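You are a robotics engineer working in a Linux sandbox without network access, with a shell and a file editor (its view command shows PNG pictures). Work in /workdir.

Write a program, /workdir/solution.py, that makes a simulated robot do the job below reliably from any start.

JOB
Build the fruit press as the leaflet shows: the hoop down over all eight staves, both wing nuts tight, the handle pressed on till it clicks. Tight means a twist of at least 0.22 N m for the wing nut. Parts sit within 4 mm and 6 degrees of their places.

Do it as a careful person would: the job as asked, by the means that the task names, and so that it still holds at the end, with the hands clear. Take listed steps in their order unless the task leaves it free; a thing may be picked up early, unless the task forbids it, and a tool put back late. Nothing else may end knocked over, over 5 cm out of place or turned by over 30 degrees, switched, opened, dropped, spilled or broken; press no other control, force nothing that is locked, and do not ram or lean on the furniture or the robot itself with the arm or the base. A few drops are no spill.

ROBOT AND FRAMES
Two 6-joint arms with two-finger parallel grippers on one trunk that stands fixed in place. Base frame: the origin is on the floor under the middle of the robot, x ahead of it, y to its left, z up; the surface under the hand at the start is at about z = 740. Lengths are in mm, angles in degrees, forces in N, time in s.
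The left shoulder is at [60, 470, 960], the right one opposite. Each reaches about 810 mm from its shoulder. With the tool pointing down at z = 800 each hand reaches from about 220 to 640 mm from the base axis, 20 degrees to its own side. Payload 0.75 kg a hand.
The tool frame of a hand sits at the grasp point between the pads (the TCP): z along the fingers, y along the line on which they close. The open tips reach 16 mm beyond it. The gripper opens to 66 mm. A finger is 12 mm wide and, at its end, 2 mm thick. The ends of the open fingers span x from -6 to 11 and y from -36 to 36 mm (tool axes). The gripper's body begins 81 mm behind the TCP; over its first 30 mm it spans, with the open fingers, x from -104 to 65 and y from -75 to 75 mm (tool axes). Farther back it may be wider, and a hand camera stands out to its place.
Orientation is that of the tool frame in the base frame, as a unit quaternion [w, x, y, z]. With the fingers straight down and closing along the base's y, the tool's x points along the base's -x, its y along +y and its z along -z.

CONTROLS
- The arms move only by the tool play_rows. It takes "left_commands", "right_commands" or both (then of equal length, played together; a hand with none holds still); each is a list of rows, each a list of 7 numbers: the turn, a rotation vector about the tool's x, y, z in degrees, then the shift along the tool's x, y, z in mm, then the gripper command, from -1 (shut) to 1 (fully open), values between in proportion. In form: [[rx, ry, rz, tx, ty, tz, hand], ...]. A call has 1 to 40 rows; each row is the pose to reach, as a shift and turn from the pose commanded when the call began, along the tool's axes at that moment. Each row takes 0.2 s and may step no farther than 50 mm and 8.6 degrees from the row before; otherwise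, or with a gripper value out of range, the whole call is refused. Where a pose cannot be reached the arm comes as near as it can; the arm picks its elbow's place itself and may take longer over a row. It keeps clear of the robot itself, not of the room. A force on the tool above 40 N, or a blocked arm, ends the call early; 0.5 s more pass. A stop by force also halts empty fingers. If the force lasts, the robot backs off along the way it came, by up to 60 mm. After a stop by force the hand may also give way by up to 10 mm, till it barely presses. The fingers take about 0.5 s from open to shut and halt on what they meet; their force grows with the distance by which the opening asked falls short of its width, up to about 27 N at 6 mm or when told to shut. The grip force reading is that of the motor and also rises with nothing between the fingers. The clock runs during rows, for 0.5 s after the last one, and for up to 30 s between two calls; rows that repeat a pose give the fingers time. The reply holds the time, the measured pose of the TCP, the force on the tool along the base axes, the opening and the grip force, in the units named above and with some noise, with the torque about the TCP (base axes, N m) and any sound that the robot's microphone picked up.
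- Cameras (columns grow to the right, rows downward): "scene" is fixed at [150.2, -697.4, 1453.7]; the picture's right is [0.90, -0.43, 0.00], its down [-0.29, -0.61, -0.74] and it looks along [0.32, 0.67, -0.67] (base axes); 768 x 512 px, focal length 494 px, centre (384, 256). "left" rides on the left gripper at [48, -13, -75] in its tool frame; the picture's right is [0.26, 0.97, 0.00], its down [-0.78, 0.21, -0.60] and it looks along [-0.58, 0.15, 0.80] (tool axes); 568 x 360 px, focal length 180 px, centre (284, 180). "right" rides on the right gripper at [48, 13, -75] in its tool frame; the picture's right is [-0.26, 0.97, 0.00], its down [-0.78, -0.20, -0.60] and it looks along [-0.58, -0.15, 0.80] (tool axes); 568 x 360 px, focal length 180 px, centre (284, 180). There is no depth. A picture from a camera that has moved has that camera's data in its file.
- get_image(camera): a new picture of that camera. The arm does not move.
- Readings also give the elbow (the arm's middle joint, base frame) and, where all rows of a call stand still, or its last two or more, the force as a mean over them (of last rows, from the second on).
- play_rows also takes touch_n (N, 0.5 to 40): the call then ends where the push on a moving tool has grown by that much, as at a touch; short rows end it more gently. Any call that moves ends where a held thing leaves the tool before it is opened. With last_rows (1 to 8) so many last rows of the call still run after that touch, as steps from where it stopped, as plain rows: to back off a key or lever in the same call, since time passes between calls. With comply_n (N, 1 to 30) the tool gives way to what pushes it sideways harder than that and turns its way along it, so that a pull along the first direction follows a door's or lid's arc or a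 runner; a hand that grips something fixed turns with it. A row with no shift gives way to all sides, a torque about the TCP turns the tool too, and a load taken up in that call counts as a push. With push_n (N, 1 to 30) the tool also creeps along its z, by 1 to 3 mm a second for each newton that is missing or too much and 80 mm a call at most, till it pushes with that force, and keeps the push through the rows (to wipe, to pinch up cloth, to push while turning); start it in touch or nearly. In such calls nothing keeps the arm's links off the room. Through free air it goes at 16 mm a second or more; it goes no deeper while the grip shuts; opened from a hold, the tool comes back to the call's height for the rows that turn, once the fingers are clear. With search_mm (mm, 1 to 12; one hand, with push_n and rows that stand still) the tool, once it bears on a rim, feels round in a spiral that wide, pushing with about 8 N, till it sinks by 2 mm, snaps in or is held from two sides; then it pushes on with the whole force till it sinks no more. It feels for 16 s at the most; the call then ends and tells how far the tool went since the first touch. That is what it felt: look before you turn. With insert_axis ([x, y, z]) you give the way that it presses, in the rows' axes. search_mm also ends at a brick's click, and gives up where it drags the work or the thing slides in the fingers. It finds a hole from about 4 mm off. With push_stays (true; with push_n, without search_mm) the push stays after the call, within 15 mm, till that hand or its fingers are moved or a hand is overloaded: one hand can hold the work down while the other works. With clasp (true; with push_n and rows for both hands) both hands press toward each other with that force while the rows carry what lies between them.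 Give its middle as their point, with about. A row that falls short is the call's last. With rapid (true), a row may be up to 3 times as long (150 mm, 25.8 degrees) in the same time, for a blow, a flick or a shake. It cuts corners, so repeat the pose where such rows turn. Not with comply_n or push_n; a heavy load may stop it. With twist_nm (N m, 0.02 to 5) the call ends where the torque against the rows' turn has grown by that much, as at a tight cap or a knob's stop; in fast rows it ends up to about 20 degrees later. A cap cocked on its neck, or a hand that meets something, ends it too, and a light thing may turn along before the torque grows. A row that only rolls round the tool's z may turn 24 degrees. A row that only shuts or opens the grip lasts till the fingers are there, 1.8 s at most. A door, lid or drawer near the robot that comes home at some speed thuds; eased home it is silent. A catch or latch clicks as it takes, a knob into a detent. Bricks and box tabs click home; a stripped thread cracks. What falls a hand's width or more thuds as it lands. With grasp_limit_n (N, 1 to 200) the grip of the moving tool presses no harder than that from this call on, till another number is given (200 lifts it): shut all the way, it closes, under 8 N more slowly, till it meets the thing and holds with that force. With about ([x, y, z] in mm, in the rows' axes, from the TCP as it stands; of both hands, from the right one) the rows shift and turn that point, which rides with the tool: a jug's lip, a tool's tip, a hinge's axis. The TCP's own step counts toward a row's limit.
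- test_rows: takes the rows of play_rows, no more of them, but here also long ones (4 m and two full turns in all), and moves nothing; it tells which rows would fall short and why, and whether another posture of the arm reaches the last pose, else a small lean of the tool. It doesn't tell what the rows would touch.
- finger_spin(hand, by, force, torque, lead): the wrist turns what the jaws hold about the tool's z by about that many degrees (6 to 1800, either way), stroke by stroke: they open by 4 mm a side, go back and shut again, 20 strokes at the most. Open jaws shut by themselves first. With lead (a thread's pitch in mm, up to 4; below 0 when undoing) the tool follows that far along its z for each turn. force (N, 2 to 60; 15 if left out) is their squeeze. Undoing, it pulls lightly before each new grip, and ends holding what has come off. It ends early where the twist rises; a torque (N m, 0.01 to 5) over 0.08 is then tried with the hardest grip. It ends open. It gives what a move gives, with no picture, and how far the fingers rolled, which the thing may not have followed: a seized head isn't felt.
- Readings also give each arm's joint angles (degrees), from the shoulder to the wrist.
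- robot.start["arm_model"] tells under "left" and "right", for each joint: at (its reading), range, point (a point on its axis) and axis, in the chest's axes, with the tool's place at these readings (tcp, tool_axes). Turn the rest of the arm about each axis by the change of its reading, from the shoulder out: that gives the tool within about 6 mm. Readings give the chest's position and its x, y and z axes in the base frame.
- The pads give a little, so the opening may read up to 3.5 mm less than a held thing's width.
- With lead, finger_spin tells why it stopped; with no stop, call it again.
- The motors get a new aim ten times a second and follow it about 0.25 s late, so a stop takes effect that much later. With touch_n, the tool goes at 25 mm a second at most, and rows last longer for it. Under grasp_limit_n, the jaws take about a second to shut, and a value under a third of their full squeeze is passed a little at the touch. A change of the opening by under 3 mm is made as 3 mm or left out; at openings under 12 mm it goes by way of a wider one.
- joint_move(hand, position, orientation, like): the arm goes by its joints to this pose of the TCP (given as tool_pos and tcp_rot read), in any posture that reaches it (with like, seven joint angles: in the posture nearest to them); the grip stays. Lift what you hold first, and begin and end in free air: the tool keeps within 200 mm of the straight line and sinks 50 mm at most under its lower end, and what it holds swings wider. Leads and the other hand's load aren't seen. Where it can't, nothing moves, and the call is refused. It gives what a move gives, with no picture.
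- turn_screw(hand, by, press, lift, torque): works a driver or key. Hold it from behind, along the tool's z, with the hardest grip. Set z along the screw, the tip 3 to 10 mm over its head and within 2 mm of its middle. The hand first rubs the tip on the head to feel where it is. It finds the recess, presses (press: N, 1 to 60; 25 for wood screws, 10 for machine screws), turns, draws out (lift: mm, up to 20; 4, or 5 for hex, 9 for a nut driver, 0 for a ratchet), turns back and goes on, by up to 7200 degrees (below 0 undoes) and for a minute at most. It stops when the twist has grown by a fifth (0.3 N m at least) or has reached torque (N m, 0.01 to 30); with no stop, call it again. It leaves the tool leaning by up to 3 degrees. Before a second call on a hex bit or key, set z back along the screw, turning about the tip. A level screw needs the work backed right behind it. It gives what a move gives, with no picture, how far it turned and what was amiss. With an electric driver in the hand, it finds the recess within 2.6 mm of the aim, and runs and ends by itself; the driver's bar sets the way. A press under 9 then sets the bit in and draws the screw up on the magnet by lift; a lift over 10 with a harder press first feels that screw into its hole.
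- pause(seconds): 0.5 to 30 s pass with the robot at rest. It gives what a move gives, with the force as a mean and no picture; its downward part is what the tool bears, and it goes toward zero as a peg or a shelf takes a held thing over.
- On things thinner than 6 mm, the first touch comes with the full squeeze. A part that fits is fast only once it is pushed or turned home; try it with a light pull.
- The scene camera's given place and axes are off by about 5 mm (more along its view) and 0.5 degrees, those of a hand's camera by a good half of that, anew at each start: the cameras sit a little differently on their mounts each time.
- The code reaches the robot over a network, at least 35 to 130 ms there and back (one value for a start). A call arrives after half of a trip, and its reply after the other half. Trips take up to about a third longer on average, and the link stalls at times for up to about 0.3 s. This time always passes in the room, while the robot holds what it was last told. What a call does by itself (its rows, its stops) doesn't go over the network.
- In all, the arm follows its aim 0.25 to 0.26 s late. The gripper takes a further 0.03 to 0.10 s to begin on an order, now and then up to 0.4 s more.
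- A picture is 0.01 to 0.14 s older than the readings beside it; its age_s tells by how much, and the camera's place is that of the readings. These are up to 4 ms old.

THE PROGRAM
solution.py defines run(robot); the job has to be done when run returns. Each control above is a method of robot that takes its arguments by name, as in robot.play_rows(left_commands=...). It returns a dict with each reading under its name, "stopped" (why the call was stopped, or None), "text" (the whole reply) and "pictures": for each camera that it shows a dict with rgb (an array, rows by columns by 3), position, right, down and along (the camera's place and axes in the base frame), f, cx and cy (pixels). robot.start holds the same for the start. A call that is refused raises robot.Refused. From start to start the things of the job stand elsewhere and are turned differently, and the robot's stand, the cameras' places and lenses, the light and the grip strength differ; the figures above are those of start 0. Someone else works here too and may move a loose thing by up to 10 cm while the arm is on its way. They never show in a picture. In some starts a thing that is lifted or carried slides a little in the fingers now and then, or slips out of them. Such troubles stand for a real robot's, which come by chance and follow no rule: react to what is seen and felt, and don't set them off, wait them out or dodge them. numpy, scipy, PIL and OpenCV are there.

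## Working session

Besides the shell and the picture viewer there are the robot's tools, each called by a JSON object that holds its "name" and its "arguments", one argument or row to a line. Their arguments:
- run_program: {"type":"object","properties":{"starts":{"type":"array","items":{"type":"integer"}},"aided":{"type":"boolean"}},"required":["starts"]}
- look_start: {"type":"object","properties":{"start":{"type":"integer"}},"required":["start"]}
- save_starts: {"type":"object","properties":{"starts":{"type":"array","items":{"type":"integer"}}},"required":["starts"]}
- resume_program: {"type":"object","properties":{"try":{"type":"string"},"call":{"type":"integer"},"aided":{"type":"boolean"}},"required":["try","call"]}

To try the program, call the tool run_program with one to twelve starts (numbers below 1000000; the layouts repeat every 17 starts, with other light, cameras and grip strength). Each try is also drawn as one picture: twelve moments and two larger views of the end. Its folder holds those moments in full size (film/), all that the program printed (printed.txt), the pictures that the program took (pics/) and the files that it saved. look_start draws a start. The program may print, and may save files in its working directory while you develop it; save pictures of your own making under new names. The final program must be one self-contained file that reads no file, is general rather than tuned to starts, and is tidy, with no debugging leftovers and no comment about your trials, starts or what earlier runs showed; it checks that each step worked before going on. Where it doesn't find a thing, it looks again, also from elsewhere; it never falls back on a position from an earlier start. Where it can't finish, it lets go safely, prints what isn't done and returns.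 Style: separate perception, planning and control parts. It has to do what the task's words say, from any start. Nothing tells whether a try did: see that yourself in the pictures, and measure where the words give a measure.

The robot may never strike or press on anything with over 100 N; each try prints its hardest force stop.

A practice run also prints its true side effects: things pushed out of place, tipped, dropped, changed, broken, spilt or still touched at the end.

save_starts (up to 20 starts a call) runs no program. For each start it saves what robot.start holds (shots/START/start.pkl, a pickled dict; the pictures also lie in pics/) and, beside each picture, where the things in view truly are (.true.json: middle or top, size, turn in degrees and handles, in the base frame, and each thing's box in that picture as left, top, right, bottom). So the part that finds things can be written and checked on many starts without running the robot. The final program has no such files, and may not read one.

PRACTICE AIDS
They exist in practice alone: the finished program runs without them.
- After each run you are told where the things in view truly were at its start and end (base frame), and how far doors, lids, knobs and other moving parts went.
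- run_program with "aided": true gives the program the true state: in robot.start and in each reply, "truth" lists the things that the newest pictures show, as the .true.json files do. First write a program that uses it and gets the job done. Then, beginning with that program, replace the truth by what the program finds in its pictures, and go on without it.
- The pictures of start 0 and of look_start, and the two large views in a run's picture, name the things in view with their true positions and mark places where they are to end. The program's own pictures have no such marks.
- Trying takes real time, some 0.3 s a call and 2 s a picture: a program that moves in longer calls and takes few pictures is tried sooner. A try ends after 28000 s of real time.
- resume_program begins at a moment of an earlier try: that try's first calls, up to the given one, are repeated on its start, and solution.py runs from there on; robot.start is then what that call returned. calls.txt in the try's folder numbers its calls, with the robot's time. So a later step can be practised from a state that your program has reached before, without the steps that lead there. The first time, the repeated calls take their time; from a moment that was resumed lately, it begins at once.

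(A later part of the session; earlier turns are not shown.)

```bash
cd /workdir && wc -l src/*.py dev/*.py && ls runs | tail -8
```

```text
   158 src/a_geometry.py
   113 src/b_shapes.py
   175 src/c_parts.py
   236 src/d_view.py
    44 src/e_track.py
   276 src/f_plan.py
   174 src/h_control.py
   195 src/j_job.py
    19 dev/a_band.py
    30 dev/a_err.py
    25 dev/a_err2.py
    11 dev/a_s2.py
     7 dev/a_servo.py
    87 dev/base.py
    33 dev/c_finger.py
    41 dev/c_foot.py
    17 dev/c_foot2.py
    13 dev/c_foot3.py
    14 dev/c_grip.py
    62 dev/c_rest.py
    71 dev/calib.py
    73 dev/devtools.py
    39 dev/e1.py
    38 dev/e2.py
    23 dev/e3.py
    37 dev/e4.py
    23 dev/e5.py
    19 dev/e6.py
    45 dev/e7.py
    71 dev/e8.py
     5 dev/e9.py
     2 dev/ed.py
    16 dev/lib.py
    18 dev/mont.py
    28 dev/plan_view.py
    14 dev/show.py
     9 dev/t_draw.py
    17 dev/t_plan.py
     8 dev/t_rim.py
     9 dev/world.py
    11 dev/zoom.py
  2306 total
018_start13
019_start13
020_start13
021_start13
022_start13
023_start13
024_start13
025_start13
```

```bash
cd /workdir && cat src/a_geometry.py src/b_shapes.py src/c_parts.py
```

```text
"""Builds the fruit press: strainer, eight staves, hoop, head, wing nuts, handle.

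Lengths are in mm, angles in degrees, poses are 4 x 4 matrices.  The file has
five parts: geometry, perception, planning, control, and the job's steps.
"""
import functools
import itertools
import math
import re

import cv2
import numpy as np
from scipy.optimize import least_squares
from scipy.spatial import cKDTree
from scipy.spatial.transform import Rotation

# =============================================================================
# Geometry: poses, the arms, and the shapes of the parts
# =============================================================================

HANDS = ("left", "right")
TABLE_Z = 740.0
UP = np.array([0.0, 0.0, 1.0])
inv = np.linalg.inv
norm = np.linalg.norm


def pose(rotation=np.eye(3), position=(0, 0, 0)):
    matrix = np.eye(4)
    matrix[:3, :3], matrix[:3, 3] = rotation, position
    return matrix


def shift(x=0.0, y=0.0, z=0.0):
    return pose(position=(x, y, z))


def turn(vector):
    return pose(Rotation.from_rotvec(np.array(vector, float), degrees=True).as_matrix())


def rot_about(axis, angle):
    matrix, a, b = np.eye(4), (axis + 1) % 3, (axis + 2) % 3
    matrix[a, a] = matrix[b, b] = math.cos(math.radians(angle))
    matrix[b, a] = math.sin(math.radians(angle))
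    matrix[a, b] = -matrix[b, a]
    return matrix


rot_x, rot_y, rot_z = (functools.partial(rot_about, axis) for axis in range(3))


def turn_of(matrix):
    return Rotation.from_matrix(matrix[:3, :3]).as_rotvec(degrees=True)


def apply(matrix, points):
    return np.asarray(points, float) @ matrix[:3, :3].T + matrix[:3, 3]


def unit(vector):
    return vector / np.maximum(norm(vector, axis=-1, keepdims=True), 1e-9)


def heading(vector):
    return math.degrees(math.atan2(vector[1], vector[0]))


def wrap(angle, period=360.0):
    return (angle + period / 2) % period - period / 2


def angle_between(a, b):
    return np.degrees(np.arccos(np.clip(unit(a) @ unit(b), -1, 1)))


def swing(source, target):
    """The least turn that takes one direction to another."""
    return turn(unit(np.cross(source, target)) * angle_between(source, target))


def on_table(x, y, yaw=0.0):
    return shift(x, y, TABLE_Z) @ rot_z(yaw)


def twist(matrix):
    """A small pose change as six numbers: shift, then turn."""
    return np.r_[matrix[:3, 3], turn_of(matrix)]


def untwist(vector):
    return pose(turn(vector[3:])[:3, :3], vector[:3])


def between(first, second, share):
    return first @ untwist(share * twist(inv(first) @ second))


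SHOULDER = {"left": np.array([60.0, 470.0, 960.0]), "right": np.array([60.0, -470.0, 960.0])}
SENSE = {"left": -1, "right": 1}
UPPER_ARM, FOREARM, WRIST, CRANK = 305.85, 300.0, 199.8, 11.227
JOINT_RANGE = np.array([[-60, 100], [-70, 68], [20, 158], [-120, 120], [15, 123], [-170, 170.0]])
FULL_REACH = 598.0
POINTING_DOWN = pose(np.diag([-1.0, 1.0, -1.0]))


def other(hand):
    return HANDS[hand == "left"]


def elbow_of(hand, joints):
    return shift(*SHOULDER[hand]) @ rot_z(SENSE[hand] * joints[0]) @ rot_y(joints[1] + CRANK) @ shift(z=UPPER_ARM)


def forward(hand, joints):
    sense = SENSE[hand]
    wrist = elbow_of(hand, joints) @ rot_y(joints[2] - CRANK) @ shift(z=FOREARM) @ rot_z(sense * joints[3])
    return wrist @ rot_y(joints[4]) @ rot_z(sense * joints[5]) @ shift(z=WRIST)


def jacobian(hand, joints, point):
    """The shift of a point of the tool (m) and the turn (rad) for each radian of each joint, in the base frame."""
    tool = forward(hand, joints)
    moved = [forward(hand, joints + step) for step in 0.01 * np.eye(6)]
    return np.array([[*(apply(new, point) - apply(tool, point)) / 1000, *np.radians(turn_of(new @ inv(tool)))]
                     for new in moved]).T / np.radians(0.01)


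def stretch(hand, tool):
    """The distance from the shoulder to the wrist."""
    return norm(tool[:3, 3] - WRIST * tool[:3, 2] - SHOULDER[hand])


def inverse(hand, tool):
    """The joint angles for a tool pose with the elbow up; beyond reach, those of the straight arm."""
    sense = SENSE[hand]
    wrist = tool[:3, 3] - WRIST * tool[:3, 2] - SHOULDER[hand]
    bend = np.arccos(np.clip((wrist @ wrist - UPPER_ARM ** 2 - FOREARM ** 2) / (2 * UPPER_ARM * FOREARM), -1, 1))
    lean = np.degrees(np.arctan2(norm(wrist[:2]), wrist[2])
                      - np.arctan2(FOREARM * np.sin(bend), UPPER_ARM + FOREARM * np.cos(bend)))
    local = (rot_z(heading(wrist)) @ rot_y(lean + np.degrees(bend))).T @ tool
    return np.array([sense * heading(wrist), lean - CRANK, np.degrees(bend) + CRANK, sense * heading(local[:2, 2]),
                     np.degrees(np.arccos(np.clip(local[2, 2], -1, 1))), sense * heading(local[2, :2] * (-1, 1))])


def allowed(joints):
    return bool((joints > JOINT_RANGE[:, 0]).all() and (joints < JOINT_RANGE[:, 1]).all())


def reachable(hand, tool):
    return stretch(hand, tool) <= FULL_REACH and allowed(inverse(hand, tool))


def outward(hand, point, lean=0.0, roll=0.0):
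    """The tool at a point, pointing down but leaning away from its shoulder, then rolled."""
    away = heading(np.asarray(point, float) - SHOULDER[hand])
    return shift(*point) @ rot_z(away) @ rot_y(-lean) @ POINTING_DOWN @ rot_z(roll)


def loft(*rings):
    """A closed body through polygons that run counter-clockwise, seen from the last."""
    count = len(rings[0])
    faces = [list(range(count))[::-1], [count * (len(rings) - 1) + i for i in range(count)]]
    for level in range(len(rings) - 1):
        faces += band(level * count, (level + 1) * count, count)
    return np.vstack(rings).astype(float), faces


def band(first, second, count):
    return [[first + i, first + (i + 1) % count, second + (i + 1) % count, second + i] for i in range(count)]


def circle(radius, z, count, phase=0.0):
    angles = np.radians(phase + 360.0 * np.arange(count) / count)
    return np.c_[radius * np.cos(angles), radius * np.sin(angles), np.full(count, z)]


def lathe(profile, count=24, phase=0.0):
    """A turned body; the profile lists (radius, z) from its underside round to its top."""
    return loft(*[circle(radius, z, count, phase) for radius, z in profile])


def ring(profile, count=48):
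    vertices = np.vstack([circle(radius, z, count) for radius, z in profile])
    levels = len(profile)
    return vertices, [f for k in range(levels) for f in band(k * count, (k + 1) % levels * count, count)]


def prism(outline, low, high):
    return loft([(x, y, low) for x, y in outline], [(x, y, high) for x, y in outline])


def box(x0, x1, y0, y1, z0, z1):
    return prism([(x0, y0), (x1, y0), (x1, y1), (x0, y1)], z0, z1)


def placed(matrix, body):
    return apply(matrix, body[0]), body[1]


class Shape:
    """A part's surface as coloured bodies, with points strung along its edges."""

    def __init__(self, bodies, spacing=2.5):
        self.vertices = np.vstack([body[0] for _, body in bodies])
        self.colours = sorted({colour for colour, _ in bodies})
        self.hulls, triangles, sides, start = [], [], {}, 0
        for colour, (vertices, faces) in bodies:
            self.hulls.append(slice(start, start + len(vertices)))
            for face in faces:
                corners = vertices[face]
                normal = unit(np.cross(corners, np.roll(corners, -1, 0)).sum(0))
                face = [start + i for i in face]
                tint = self.colours.index(colour)
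                triangles += [(face[0], face[k], face[k + 1], tint) for k in range(1, len(face) - 1)]
                for a, b in zip(face, face[1:] + face[:1]):
                    sides.setdefault((min(a, b), max(a, b), tint), []).append(normal)
            start += len(vertices)
        self.triangles, self.triangle_tint = np.array(triangles)[:, :3], np.array(triangles)[:, 3]
        ends = np.array(list(sides))
        normals = np.array([pair[:2] for pair in sides.values()])
        spans = self.vertices[ends[:, 1]] - self.vertices[ends[:, 0]]
        counts = np.round(norm(spans, axis=1) / spacing + 0.2).astype(int)
        edge = np.repeat(np.arange(len(ends)), counts)
        self.share = np.concatenate([(np.arange(n) + 0.5) / max(n, 1) for n in counts])
        self.ends = ends[edge, :2]
        self.points = self.vertices[ends[edge, 0]] + spans[edge] * self.share[:, None]
        self.steps = spans[edge] / counts[edge, None]
        self.normals, self.tint = normals[edge], ends[edge, 2]
        self.sharp = (self.normals[:, 0] * self.normals[:, 1]).sum(1) < np.cos(np.radians(35))
        self.centre = (self.vertices.min(0) + self.vertices.max(0)) / 2
        self.radius = norm(self.vertices - self.centre, axis=1).max()


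    def cloud(self):
        """Points all over the surface, about 4 mm apart."""
        corners = self.vertices[self.triangles]
        areas = norm(np.cross(corners[:, 1] - corners[:, 0], corners[:, 2] - corners[:, 0]), axis=1) / 2
        corners = np.repeat(corners, np.round(areas / 8).astype(int), axis=0)
        shares = np.random.default_rng(0).dirichlet((1, 1, 1), len(corners))
        points = np.vstack([self.vertices, self.points, np.einsum("nk,nkj->nj", shares, corners)])
        return points[np.unique(np.floor(points / 4), axis=0, return_index=True)[1]]

    def boxes(self):
        return [box(*np.c_[self.vertices[hull].min(0), self.vertices[hull].max(0)].ravel()) for hull in self.hulls]


class Solid:
    """Six-sided convex blocks, each with a margin round it, for measuring clearances."""

    def __init__(self, blocks):
        self.corners = np.vstack([vertices for (vertices, _), _ in blocks])
        self.margins = np.repeat([margin for _, margin in blocks], 8)
        planes = []
        for (vertices, faces), margin in blocks:
            for face in faces:
                normal = unit(np.cross(vertices[face], np.roll(vertices[face], -1, 0)).sum(0))
                planes.append([*normal, -(vertices @ normal).max() - margin])
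        self.planes = np.array(planes, np.float32)

    def clearance(self, place, cloud, limit):
        corners = apply(place, self.corners)
        result = min(limit, (corners[:, 2] - self.margins).min() - TABLE_Z + 4)
        border = limit + self.margins.max()
        near = cloud[((cloud > corners.min(0) - border) & (cloud < corners.max(0) + border)).all(1)]
        if len(near):
            heights = self.planes[:, :3] @ apply(inv(place), near).T.astype(np.float32) + self.planes[:, 3:]
            result = min(result, heights.reshape(-1, 6, len(near)).max(1).min())
        return float(result)

def finger_shape(side):
    tip = [(-1.9, 0, 16.2), (8.1, 0, 16.7), (8.1, 1.6, 16.7), (-1.9, 1.6, 16.2)]
    root = [(-26.6, 6.8, -55), (22.3, 7.3, -55), (22.3, 34.2, -55), (-25, 24, -55)]
    bodies = [loft(root, tip), box(-17.8, 21.5, 7.1, 27, -85, -55),
              placed(shift(17.8, 0, -49) @ rot_x(-90), lathe([(9.4, 7.7), (9.4, 26.5)], 16))]
    if side < 0:
        bodies = [(vertices * (1, -1, 1), [face[::-1] for face in faces]) for vertices, faces in bodies]
    return bodies


FINGERS = {side: Shape([("black", body) for body in finger_shape(side)]) for side in (1, -1)}


def fingers_at(tool, gap):
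    return [(FINGERS[side], tool @ shift(y=side * gap / 2)) for side in (1, -1)]


def jaws_shape(gap):
    return Shape([("black", placed(shift(y=side * gap / 2), body))
                  for side in (1, -1) for body in finger_shape(side)], 1.5)


def gripper_blocks(hand, gap):
    camera_y = 13 * SENSE[hand]
    housing = [box(-27, 32, -72, 72, -101, -76), box(38, 65, camera_y - 13, camera_y + 13, -92, -68),
               box(-104, -20, -22, 22, -137, -97), box(-27, 27, -27, 27, -170, -101), box(-33, 33, -35, 35, -230, -170)]
    blocks = [(block, 5.0) for block in housing]
    for side in (1, -1):
        knuckle = box(8, 27, *sorted((7 * side, 27 * side)), -59, -40)
        for block in (*finger_shape(side)[:2], knuckle):
            blocks.append((placed(shift(y=side * gap / 2), block), 0.0))
    return blocks


@functools.lru_cache(maxsize=None)
def gripper_solid(hand, gap):
    return Solid(gripper_blocks(hand, gap))


FOREARM_SOLID = Solid([(box(-28, 28, -30, 30, 0, FOREARM), 5.0)])
FINGERTIP = np.array([3.0, 0.0, 16.0])

POST_X, POST_TOP, SHOULDER_Z, RIM_RADIUS, RIM_TOP = 100.8, 211.0, 185.8, 82.4, 61.6
FLOOR_Z, WALL_TOP, POCKET_RADIUS = 49.8, 65.8, 55.2


def foot_shape():
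    def octagon(profile):
        return placed(rot_z(22.5), ring([(r / np.cos(np.pi / 8), z) for r, z in profile], 8))

    def wedge(inner, outer, half, z):
        return [(inner, -0.3, z), (outer, -half, z), (outer, half, z), (inner, 0.3, z)]

    def pad(inner, outer, half, z):
        return [(inner, -half, z), (outer, -half, z), (outer, half, z), (inner, half, z)]

    def spout(y, half, low, high):
        return [(-half, y, low), (half, y, low), (half, y, high), (-half, y, high)]

    red = [lathe([(75.9, 36.1), (85.4, 49.2), (85.4, RIM_TOP), (79.3, RIM_TOP), (79.3, FLOOR_Z)], 48),
           octagon([(49.9, FLOOR_Z), (49.9, 62.4), (48.2, WALL_TOP), (46.3, WALL_TOP), (46.3, FLOOR_Z)]),
           octagon([(64.6, FLOOR_Z), (64.6, WALL_TOP), (62.8, WALL_TOP), (60.5, 62.1), (60.5, FLOOR_Z)]),
           loft(spout(-81.4, 16, 42, 59.4), spout(-112.6, 7.1, 42.5, 47))]
    red += [placed(rot_z(22.5 + 45 * k), loft(wedge(48.3, 63.1, 6.7, 61.8), wedge(51.4, 63.6, 5.4, WALL_TOP)))
            for k in range(8)]
    red += [placed(rot_z(45 + 90 * k), loft(pad(89.4, 107.2, 9.3, 3), pad(54.5, 75.8, 12.2, 38))) for k in range(4)]
    red += [placed(rot_z(a), box(82.4, 114, -12.9, 12.9, 41.5, 59.1)) for a in (0, 180)]
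    pads = [placed(rot_z(45 + 90 * k) @ shift(98.5), lathe([(14.1, 0), (14.1, 3)], 16)) for k in range(4)]
    post = lathe([(7, 59.1), (7, SHOULDER_Z), (4, SHOULDER_Z), (4, POST_TOP - 1), (3, POST_TOP)], 16)
    return Shape([("red", body) for body in red] + [("black", body) for body in pads]
                 + [("steel", placed(shift(x), post)) for x in (POST_X, -POST_X)])


def rack_shape():
    walls = [box(x - 21.9, x + 21.9, y + side * 10 - 3.3, y + side * 10 + 3.3, 11.5, 26)
             for x, y in RACK_SLOTS for side in (1, -1)]
    return Shape([("wood", body) for body in [box(-64.7, 64.7, -94.7, 94.7, 0, 11.5), *walls]])


def head_shape():
    spindle = lathe([(7.3, 10.2), (7.3, PEG_ROOT), (4.9, PEG_ROOT), (4.9, 117.3), (3.4, PEG_TOP)], 16)
    holes = [("hole", placed(shift(x), lathe([(4.6, BAR_TOP - 0.1), (4.6, BAR_TOP + 0.1)], 12)))
             for x in (POST_X, -POST_X)]
    return Shape([("wood", lathe([(46, 0), (46, 10.2)], 40)), ("red", box(-116, 116, -13.8, 13.8, BAR_LOW, BAR_TOP)),
                  ("red", lathe([(13.8, 48.5), (13.8, 75.1)])), ("steel", spindle), *holes])


def nut_shape():
    wing = prism([(8.7, 0.1), (13.6, 3.7), (20.9, 12.2), (19.8, 21.8), (13.1, 21.7), (5.2, 11.9)], -1.8, 1.8)
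    return Shape([("brass", ring([(5.3, 0), (9, 0), (9, 12.1), (3.6, 12.1)], 16))]
                 + [("brass", placed(rot_z(a) @ rot_x(90), wing)) for a in (0, 180)], 1.5)


def handle_shape():
    def section(scale, y):
        corners = [(-5, -6), (5, -6), (7, -4), (7, 4), (5, 6), (-5, 6), (-7, 4), (-7, -4)]
        return [(x * scale, y, 10 + z * scale) for x, z in corners]

    bar = loft(section(0.75, 55), section(1, 53), section(1, -53), section(0.75, -55))
    return Shape([("black", lathe([(12.9, 0), (12.9, 19.5), (6.5, 23)], 20)), ("black", bar)], 2.0)


RACK_SLOTS = [(x, y) for x in (-35, 35) for y in (-75, -25, 25, 75)]
BAR_LOW, BAR_TOP, PEG_ROOT, PEG_TOP = 49.7, 62.5, 105.3, 121.0
FOOT, RACK, HEAD, NUT, HANDLE = foot_shape(), rack_shape(), head_shape(), nut_shape(), handle_shape()
STAVE = Shape([("wood", box(-17, 17, -5, 5, 0, 100))], 2.0)
HOOP = Shape([("black", ring([(66, 0), (69.5, 0), (69.5, 18), (51.3, 18), (51.3, 15)]))])
DISC = Shape([("steel", lathe([(44.5, 0), (44.5, 2)], 40)), ("steel", lathe([(7, 2), (7, 25), (6, 26)], 16))])



class Grasp:
    """A way to hold a part: the tool's pose in the part's frame.  A lean above 0 puts the camera underneath."""

    def __init__(self, name, centre, yaw, width, depth, lean, cost):
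        self.name, self.width, self.lean, self.cost = name, width, lean, cost
        self.tool = (shift(*centre) @ rot_z(yaw) @ POINTING_DOWN @ rot_y(-lean)
                     @ shift(z=depth) @ shift(*-FINGERTIP))


def pinch(name, centre, yaw, width, depth, leans, cost=0.0, best=5.0):
    """The grasps that close on the same spots; the tips reach so deep past the centre."""
    return [Grasp(name, centre, yaw, width, depth, lean, cost + (0 if best is None else ((lean - best) / 25) ** 2))
            for lean in leans]


def turns(count):
    return [rot_z(360 * k / count) for k in range(count)]


class Kind:
    """A kind of part: its shape and colour, the turns that leave it the same, and how it can be held."""

    def __init__(self, name, shape, colour, symmetry, grasps=()):
        self.name, self.shape, self.colour, self.symmetry, self.grasps = name, shape, colour, symmetry, grasps


KINDS = {kind.name: kind for kind in [
    Kind("foot", FOOT, "red", turns(1)),
    Kind("rack", RACK, "wood", turns(2)),
    Kind("disc", DISC, "steel", turns(24), pinch("knob", (0, 0, 17), 0, 14, 9, range(-10, 51, 10))),
    Kind("stave", STAVE, "wood", turns(2),
         pinch("faces", (0, 0, 91), 0, 10, 10, range(-15, 41, 5))
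         + pinch("edges", (0, 0, 91), 90, 34, 10, range(-15, 41, 5))),
    Kind("hoop", HOOP, "black", turns(24),
         [grasp for yaw in (90, -90) for grasp in pinch("wall", (60.4, 0, 12), yaw, 18, 6, range(-10, 41, 10))]),
    Kind("head", HEAD, "red", turns(2),
         [grasp for yaw in range(0, 180, 15) for grasp in pinch("boss", (0, 0, 70), yaw, 27.6, 5, range(-10, 41, 10))]),
    Kind("nut", NUT, "brass", turns(2),
         [grasp for lean in range(-140, 141, 5) for grasp in pinch(
             "tips", (0, 0, 15), 90, 41, 5 + 2.2 * max(0, 1 - abs(abs(lean) - 90) / 25), [lean], best=None)]),
    Kind("handle", HANDLE, "black", turns(2), pinch("hub", (0, 0, 13), 90, 26, 7, range(-10, 51, 10))
         + pinch("bar", (0, -35, 11), 90, 14, 5, range(-40, 51, 10), 8)
         + pinch("bar", (0, 35, 11), 90, 14, 5, range(-40, 51, 10), 8)),
]}


class Thing:
    """A part as last seen.  rest is its pose over the spot that it stands on; doubt, how far off it may be."""

    def __init__(self, kind, place, rest=np.eye(4), doubt=8.0):
        self.kind, self.shape, self.colour = KINDS[kind], KINDS[kind].shape, KINDS[kind].colour
        self.place, self.rest, self.doubt = place, rest, doubt
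        self.seat = None

    @property
    def centre(self):
        return apply(self.place, self.shape.centre)

    def levelled(self):
        """The nearest pose in which it rests as it should."""
        turned = self.place @ inv(self.rest)
        level = on_table(0, 0, heading((turned[0, 0] + turned[1, 1], turned[1, 0] - turned[0, 1]))) @ self.rest
        return shift(*(self.centre - apply(level, self.shape.centre))[:2]) @ level
```

```bash
cd /workdir && cat src/d_view.py src/e_track.py
```

```text
# =============================================================================
# Perception: pictures, and the fitting of shapes to them
# =============================================================================

def ramp(value, low, high):
    return np.clip((value - low) / (high - low), 0, 1)


def camera_of(picture):
    axes = np.c_[picture["right"], picture["down"], picture["along"]]
    return pose(Rotation.from_matrix(axes).as_matrix(), picture["position"])


def sample(image, pixels):
    pixels = pixels.astype(np.float32)
    return cv2.remap(image, pixels[..., 0], pixels[..., 1], cv2.INTER_LINEAR, borderMode=cv2.BORDER_REPLICATE)


class View:
    """One picture with its camera, its gradients and a map of each colour."""

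    def __init__(self, picture, camera=None, tool=None, gap=None):
        self.camera = camera_of(picture) if camera is None else camera
        self.tool, self.gap = tool, gap
        self.f = picture["f"]
        self.middle = np.array([picture["cx"], picture["cy"]]) - 0.5
        self.rgb = np.asarray(picture["rgb"], np.float32)
        self.size = self.rgb.shape[:2]
        smooth = cv2.GaussianBlur(self.rgb, (0, 0), 0.6)
        level = 45 + 0.5 * cv2.GaussianBlur(self.rgb.max(2), (0, 0), 2.0)[..., None]
        self.slopes = [cv2.Scharr(smooth, -1, dx, 1 - dx, scale=1 / 32) / level for dx in (1, 0)]
        self.hidden = np.zeros(self.size, np.uint8)
        if tool is not None:
            self.hide(fingers_at(tool, gap), 3)
        self.cues = self._colour_maps(smooth)

    def _colour_maps(self, smooth):
        rows, columns = np.mgrid[0:self.size[0]:4, 0:self.size[1]:4]
        spots = self.on_plane(np.stack([columns, rows], -1), TABLE_Z)
        colours = smooth[rows, columns]
        plain = (self.hidden[rows, columns] == 0) & (np.ptp(colours, axis=-1) < 0.4 * colours.max(-1))
        table = plain & (np.abs(spots[..., 0] - 460) < 200) & (np.abs(spots[..., 1]) < 560)
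        chosen = colours[table if table.sum() > 200 else self.hidden[rows, columns] == 0]
        chosen = chosen[chosen.sum(1) >= np.percentile(chosen.sum(1), 35)]
        self.balanced = smooth / np.maximum(np.median(chosen, axis=0), 1)
        r, g, b = cv2.split(self.balanced.astype(np.float32))
        redness, yellowness = (r - g) / (r + g + 0.08), (g - b) / (g + b + 0.08)
        yellow = ramp(yellowness, 0.09, 0.16) * ramp(redness, 0.30, 0.22) * ramp(r, 0.15, 0.25)
        return {"red": ramp(redness, 0.16, 0.28),
                "wood": yellow * ramp(redness, 0.01, 0.05),
                "brass": yellow * ramp(yellowness, 0.16, 0.30),
                "black": ramp(np.maximum(r, g), 0.62, 0.38) * ramp(redness, 0.3, 0.2)}

    def project(self, points):
        local = apply(inv(self.camera), points)
        return self.middle + self.f * local[..., :2] / np.maximum(local[..., 2:], 1.0)

    def rays(self, pixels):
        local = (np.asarray(pixels, float) - self.middle) / self.f
        return np.concatenate([local, np.ones_like(local[..., :1])], -1) @ self.camera[:3, :3].T

    def on_plane(self, pixels, z):
        rays = self.rays(pixels)
        return self.camera[:3, 3] + rays * (z - self.camera[2, 3]) / np.minimum(rays[..., 2:], -1e-3)

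    def shows(self, pixels, margin=2):
        x, y = np.round(pixels).astype(int).T
        inside = (x >= margin) & (y >= margin) & (x < self.size[1] - margin) & (y < self.size[0] - margin)
        inside[inside] = self.hidden[y[inside], x[inside]] == 0
        return inside

    def mask(self, shape, place, colour=None):
        """The pixels that a shape, or its bodies of one colour, would cover."""
        local = apply(inv(self.camera) @ place, shape.vertices)
        pixels = np.clip(self.project(apply(place, shape.vertices)), -2e4, 2e4)
        corners = local[shape.triangles]
        facing = (np.cross(corners[:, 1] - corners[:, 0], corners[:, 2] - corners[:, 0]) * corners[:, 0]).sum(1) < 0
        facing &= corners[..., 2].min(1) > 2
        if colour is not None:
            facing &= shape.triangle_tint == shape.colours.index(colour)
        image = np.zeros(self.size, np.uint8)
        for triangle in np.round(pixels[shape.triangles[facing]] * 16).astype(np.int32):
            cv2.fillConvexPoly(image, triangle, 1, shift=4)
        return image

    def hide(self, things, margin):
        """Leaves what lies behind these things out of all later fits."""
        for shape, place in things:
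            self.hidden |= cv2.dilate(self.mask(shape, place), np.ones((2 * margin + 1,) * 2, np.uint8))


def blocked(points, corners):
    """Which points lie behind any of the triangles; all in the camera's frame."""
    normals = np.cross(corners[:, 1] - corners[:, 0], corners[:, 2] - corners[:, 0])
    offsets = (normals * corners[:, 0]).sum(1)
    corners, normals, offsets = corners[offsets < 0], normals[offsets < 0], offsets[offsets < 0]
    rays = unit(points).astype(np.float32)
    within = np.ones((len(points), len(corners)), bool)
    for k in range(3):
        within &= rays @ np.cross(corners[:, k], corners[:, (k + 1) % 3]).astype(np.float32).T < 0
    ray, face = np.nonzero(within)
    reach = offsets[face] / np.minimum((rays[ray] * normals[face]).sum(1), -1e-9)
    result = np.zeros(len(points), bool)
    result[ray[reach < norm(points[ray], axis=1) - 0.8]] = True
    return result


class Outline:
    """The edge points of a shape that a view should show, and the edges found near them."""

    def __init__(self, view, shape, place, reach, others=()):
        self.view = view
        local = inv(view.camera) @ place
        points = apply(local, shape.points)
        facing = np.einsum("nkj,nj->nk", shape.normals @ local[:3, :3].T, unit(points))
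        limb = (facing[:, 0] < 0) != (facing[:, 1] < 0)
        pixels = view.project(apply(place, shape.points))
        index = np.flatnonzero((limb | shape.sharp & (facing.min(1) < 0)) & (points[:, 2] > 15) & view.shows(pixels))
        corners = np.vstack([apply(inv(view.camera) @ at, body.vertices)[body.triangles]
                             for body, at in [(shape, place), *others]])
        self.index = index = index[~blocked(points[index], corners)]
        self.points, self.pixels = shape.points[index], pixels[index]
        self.count = len(index)
        if not self.count:
            return
        steps = view.project(apply(place, self.points + 0.1 * shape.steps[index])) - self.pixels
        self.weight = np.minimum(norm(steps, axis=1) * 10 / 3.0, 1.0)
        self.across = unit(steps[:, ::-1] * (1, -1))
        offsets = np.arange(-reach - 2, reach + 3)
        line = self.pixels[:, None] + offsets[:, None] * self.across[:, None]
        self._find_edges(line, offsets)
        self._weigh_by_colour(line, shape, place, others)

    def _find_edges(self, line, offsets):
        slope_x, slope_y = (sample(slope, line) for slope in self.view.slopes)
        nx, ny = self.across[:, 0, None, None], self.across[:, 1, None, None]
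        strength = norm(slope_x * nx + slope_y * ny, axis=2)
        straight = strength - 0.7 * norm(slope_y * nx - slope_x * ny, axis=2)
        before, here, after = strength[:, 1:-3], strength[:, 2:-2], strength[:, 3:-1]
        peak = (here > before) & (here >= after) & (sample(self.view.hidden, line[:, 2:-2]) == 0)
        self.offsets = offsets[2:-2] + 0.5 * (after - before) / np.maximum(2 * here - before - after, 1e-6) * peak
        self.merit = peak * (0.7 * ramp(straight[:, 2:-2], 0.012, 0.05) + 0.3 * ramp(straight[:, 2:-2], 0.05, 0.2))

    def _weigh_by_colour(self, line, shape, place, others):
        """An edge counts for less where the colours beside it are not the expected ones."""
        self.border = np.zeros(self.count, bool)
        for tint, colour in enumerate(shape.colours):
            mine = shape.tint[self.index] == tint
            if colour not in self.view.cues or not mine.any():
                continue
            mask = self.view.mask(shape, place, colour)
            for body, at in others:
                if colour in body.colours:
                    mask |= self.view.mask(body, at, colour)
            cue = sample(self.view.cues[colour], line[mine])
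            sides = [sample(mask, (self.pixels[mine] + s * self.across[mine])[:, None]) for s in (-2.0, 2.0)]
            for covered, seen in zip(sides, (cue[:, :-4], cue[:, 4:])):
                self.merit[mine] *= np.where(covered > 0, 0.15 + 0.85 * seen, 1 - 0.7 * seen)
            self.border[mine] = (sides[0] != sides[1])[:, 0]

    def moved(self, place):
        return ((self.view.project(apply(place, self.points)) - self.pixels) * self.across).sum(1)

    def match(self, place, blur):
        """Each point's distance to the edges near it, and how much that counts."""
        gaps = self.offsets - self.moved(place)[:, None]
        shares = self.merit * np.exp(-0.5 * (gaps / blur) ** 2)
        total = shares.sum(1)
        return (shares * gaps).sum(1) / (total + 1e-9), total / (total + 0.15) * self.weight

    def jacobian(self, place):
        local = inv(self.view.camera) @ place
        points = apply(local, self.points)
        depth = np.maximum(points[:, 2:], 1.0)
        pull = np.c_[self.across, -(self.across * points[:, :2]).sum(1, keepdims=True) / depth] * self.view.f / depth
        pull = pull @ local[:3, :3]
        return np.c_[pull, np.radians(np.cross(self.points, pull))]


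def spread(place, shifts, turns, frame=None):
    """The covariance of a pose's twist, from errors along and about the axes of a frame."""
    frame = pose(position=place[:3, 3]) if frame is None else frame
    local = inv(place) @ frame
    lever = np.radians(np.cross(local[:3, :3].T, -local[:3, 3]).T)
    mapping = np.block([[local[:3, :3], lever], [np.zeros((3, 3)), local[:3, :3]]])
    mapping = mapping * np.r_[np.broadcast_to(shifts, 3), np.broadcast_to(turns, 3)]
    return mapping @ mapping.T + 1e-6 * np.eye(6)


class Fit:
    """A shape's pose as fitted to the edges in one or more views, held by a prior."""

    def __init__(self, views, shape, prior, covariance, others=(), start=None, blurs=(3.0, 1.6, 0.8)):
        self.place = prior if start is None else start
        self.support, self.seen, self.covariance = 0.0, 0.0, covariance
        stiffness = inv(covariance)
        for blur in blurs:
            outlines = [Outline(view, shape, self.place, int(2.5 * blur) + 1, others) for view in views]
            self.outlines = outlines = [outline for outline in outlines if outline.count > 3]
            if not outlines:
                return
            for share in (1.0, 1.0, 0.9, 0.8, 0.7, 0.7):
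                normal, pull = stiffness.copy(), -stiffness @ twist(inv(prior) @ self.place)
                for outline in outlines:
                    gaps, weights = outline.match(self.place, blur * share)
                    weights = weights / max(blur, 1.0) ** 2 * np.where(outline.border, 1.0, min(1.0, 1 / blur))
                    jacobian = outline.jacobian(self.place)
                    normal += jacobian.T @ (jacobian * weights[:, None])
                    pull += jacobian.T @ (gaps * weights)
                self.place = self.place @ untwist(np.linalg.solve(normal, pull))
        self.covariance = inv(normal)
        self.seen = sum(outline.weight.sum() for outline in outlines)
        self.support = sum(outline.match(self.place, 0.7)[1].sum() for outline in outlines) / self.seen


def slide_match(view, shape, place, reach, colour):
    """Slides a shape's patch of one colour over the picture; gives the best pose and its score."""
    mask = view.mask(shape, place, colour)
    if mask.sum() < 12:
        return place, -1.0
    width = int(np.clip(0.2 * np.sqrt(mask.sum()), 2, 7))
    template = mask * 2.0 - cv2.dilate(mask, np.ones((2 * width + 1,) * 2, np.uint8))
    x, y, w, h = cv2.boundingRect((template != 0).astype(np.uint8))
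    evidence = np.pad((2 * view.cues[colour] - 1) * (view.hidden == 0), reach).astype(np.float32)
    patch = template[y:y + h, x:x + w].astype(np.float32)
    scores = cv2.matchTemplate(evidence[y:y + h + 2 * reach, x:x + w + 2 * reach], patch, cv2.TM_CCORR)
    steps = np.arange(-reach, reach + 1) / reach
    scores = scores / np.abs(patch).sum() - 0.03 * (steps[:, None] ** 2 + steps ** 2)
    row, column = np.unravel_index(scores.argmax(), scores.shape)
    pixel = np.array([columns.mean(), rows.mean()])
    old, new = unit(view.rays(np.array([pixel, pixel + (column - reach, row - reach)])))
    distance = norm(apply(place, shape.centre) - view.camera[:3, 3])
    return shift(*(new - old) * distance) @ place, scores.max()



def nearby(thing, things, reach=260.0):
    return [(item.shape, item.place) for item in things if item is not thing and norm(item.centre - thing.centre) < reach]


def best_fit(view, shape, prior, covariance, others, starts, blurs, enough):
    """Fits from one start after another, till a fit is good enough."""
    best = None
    for start in starts:
        fit = Fit([view], shape, prior, covariance, others, start, blurs)
        if best is None or fit.support > best.support:
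            best = fit
        if best.support > enough:
            break
    return best


def scattered(place, covariance, count):
    steps = np.random.default_rng(0).multivariate_normal(np.zeros(6), covariance, count)
    return [place] + [place @ untwist(step) for step in steps]


def track(view, thing, others, shifts=1.5, turns=0.4):
    """Fits a thing near where it is taken to be; the hand's own pose may be off by so much."""
    prior = thing.levelled()
    centre = shift(*thing.centre)
    covariance = (spread(prior, shifts, turns, view.tool)
                  + spread(prior, (thing.doubt, thing.doubt, 0), (0, 0, 60 * thing.doubt / thing.shape.radius), centre))
    scale = view.f / norm(thing.centre - view.camera[:3, 3])
    reach = scale * np.hypot(thing.doubt, shifts)
    starts = scattered(thing.place, covariance, 4)
    if reach > 4 and thing.colour in view.cues:
        starts.insert(0, slide_match(view, thing.shape, thing.place, int(3 * reach), thing.colour)[0])
    blurs = [blur for blur in (7.0, 4.5) if blur < 1.3 * reach] + [2.8, 1.6, 0.9]
    return best_fit(view, thing.shape, prior, covariance, others, starts, blurs, 0.62)


def track_held(view, thing, grasp, held):
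    """Fits a thing in the fingers.  held is its pose in the tool's frame, as last seen."""
    prior = view.tool @ inv(grasp.tool)
    covariance = spread(prior, (3.0, 0.6, 3.0), (1.5, 4.0, 2.5), view.tool @ shift(3, 0, 8))
    starts = [view.tool @ held] + scattered(prior, covariance, 5)
    return best_fit(view, thing.shape, prior, covariance, (), starts, (4.5, 2.8, 1.6, 0.9), 0.62)
```

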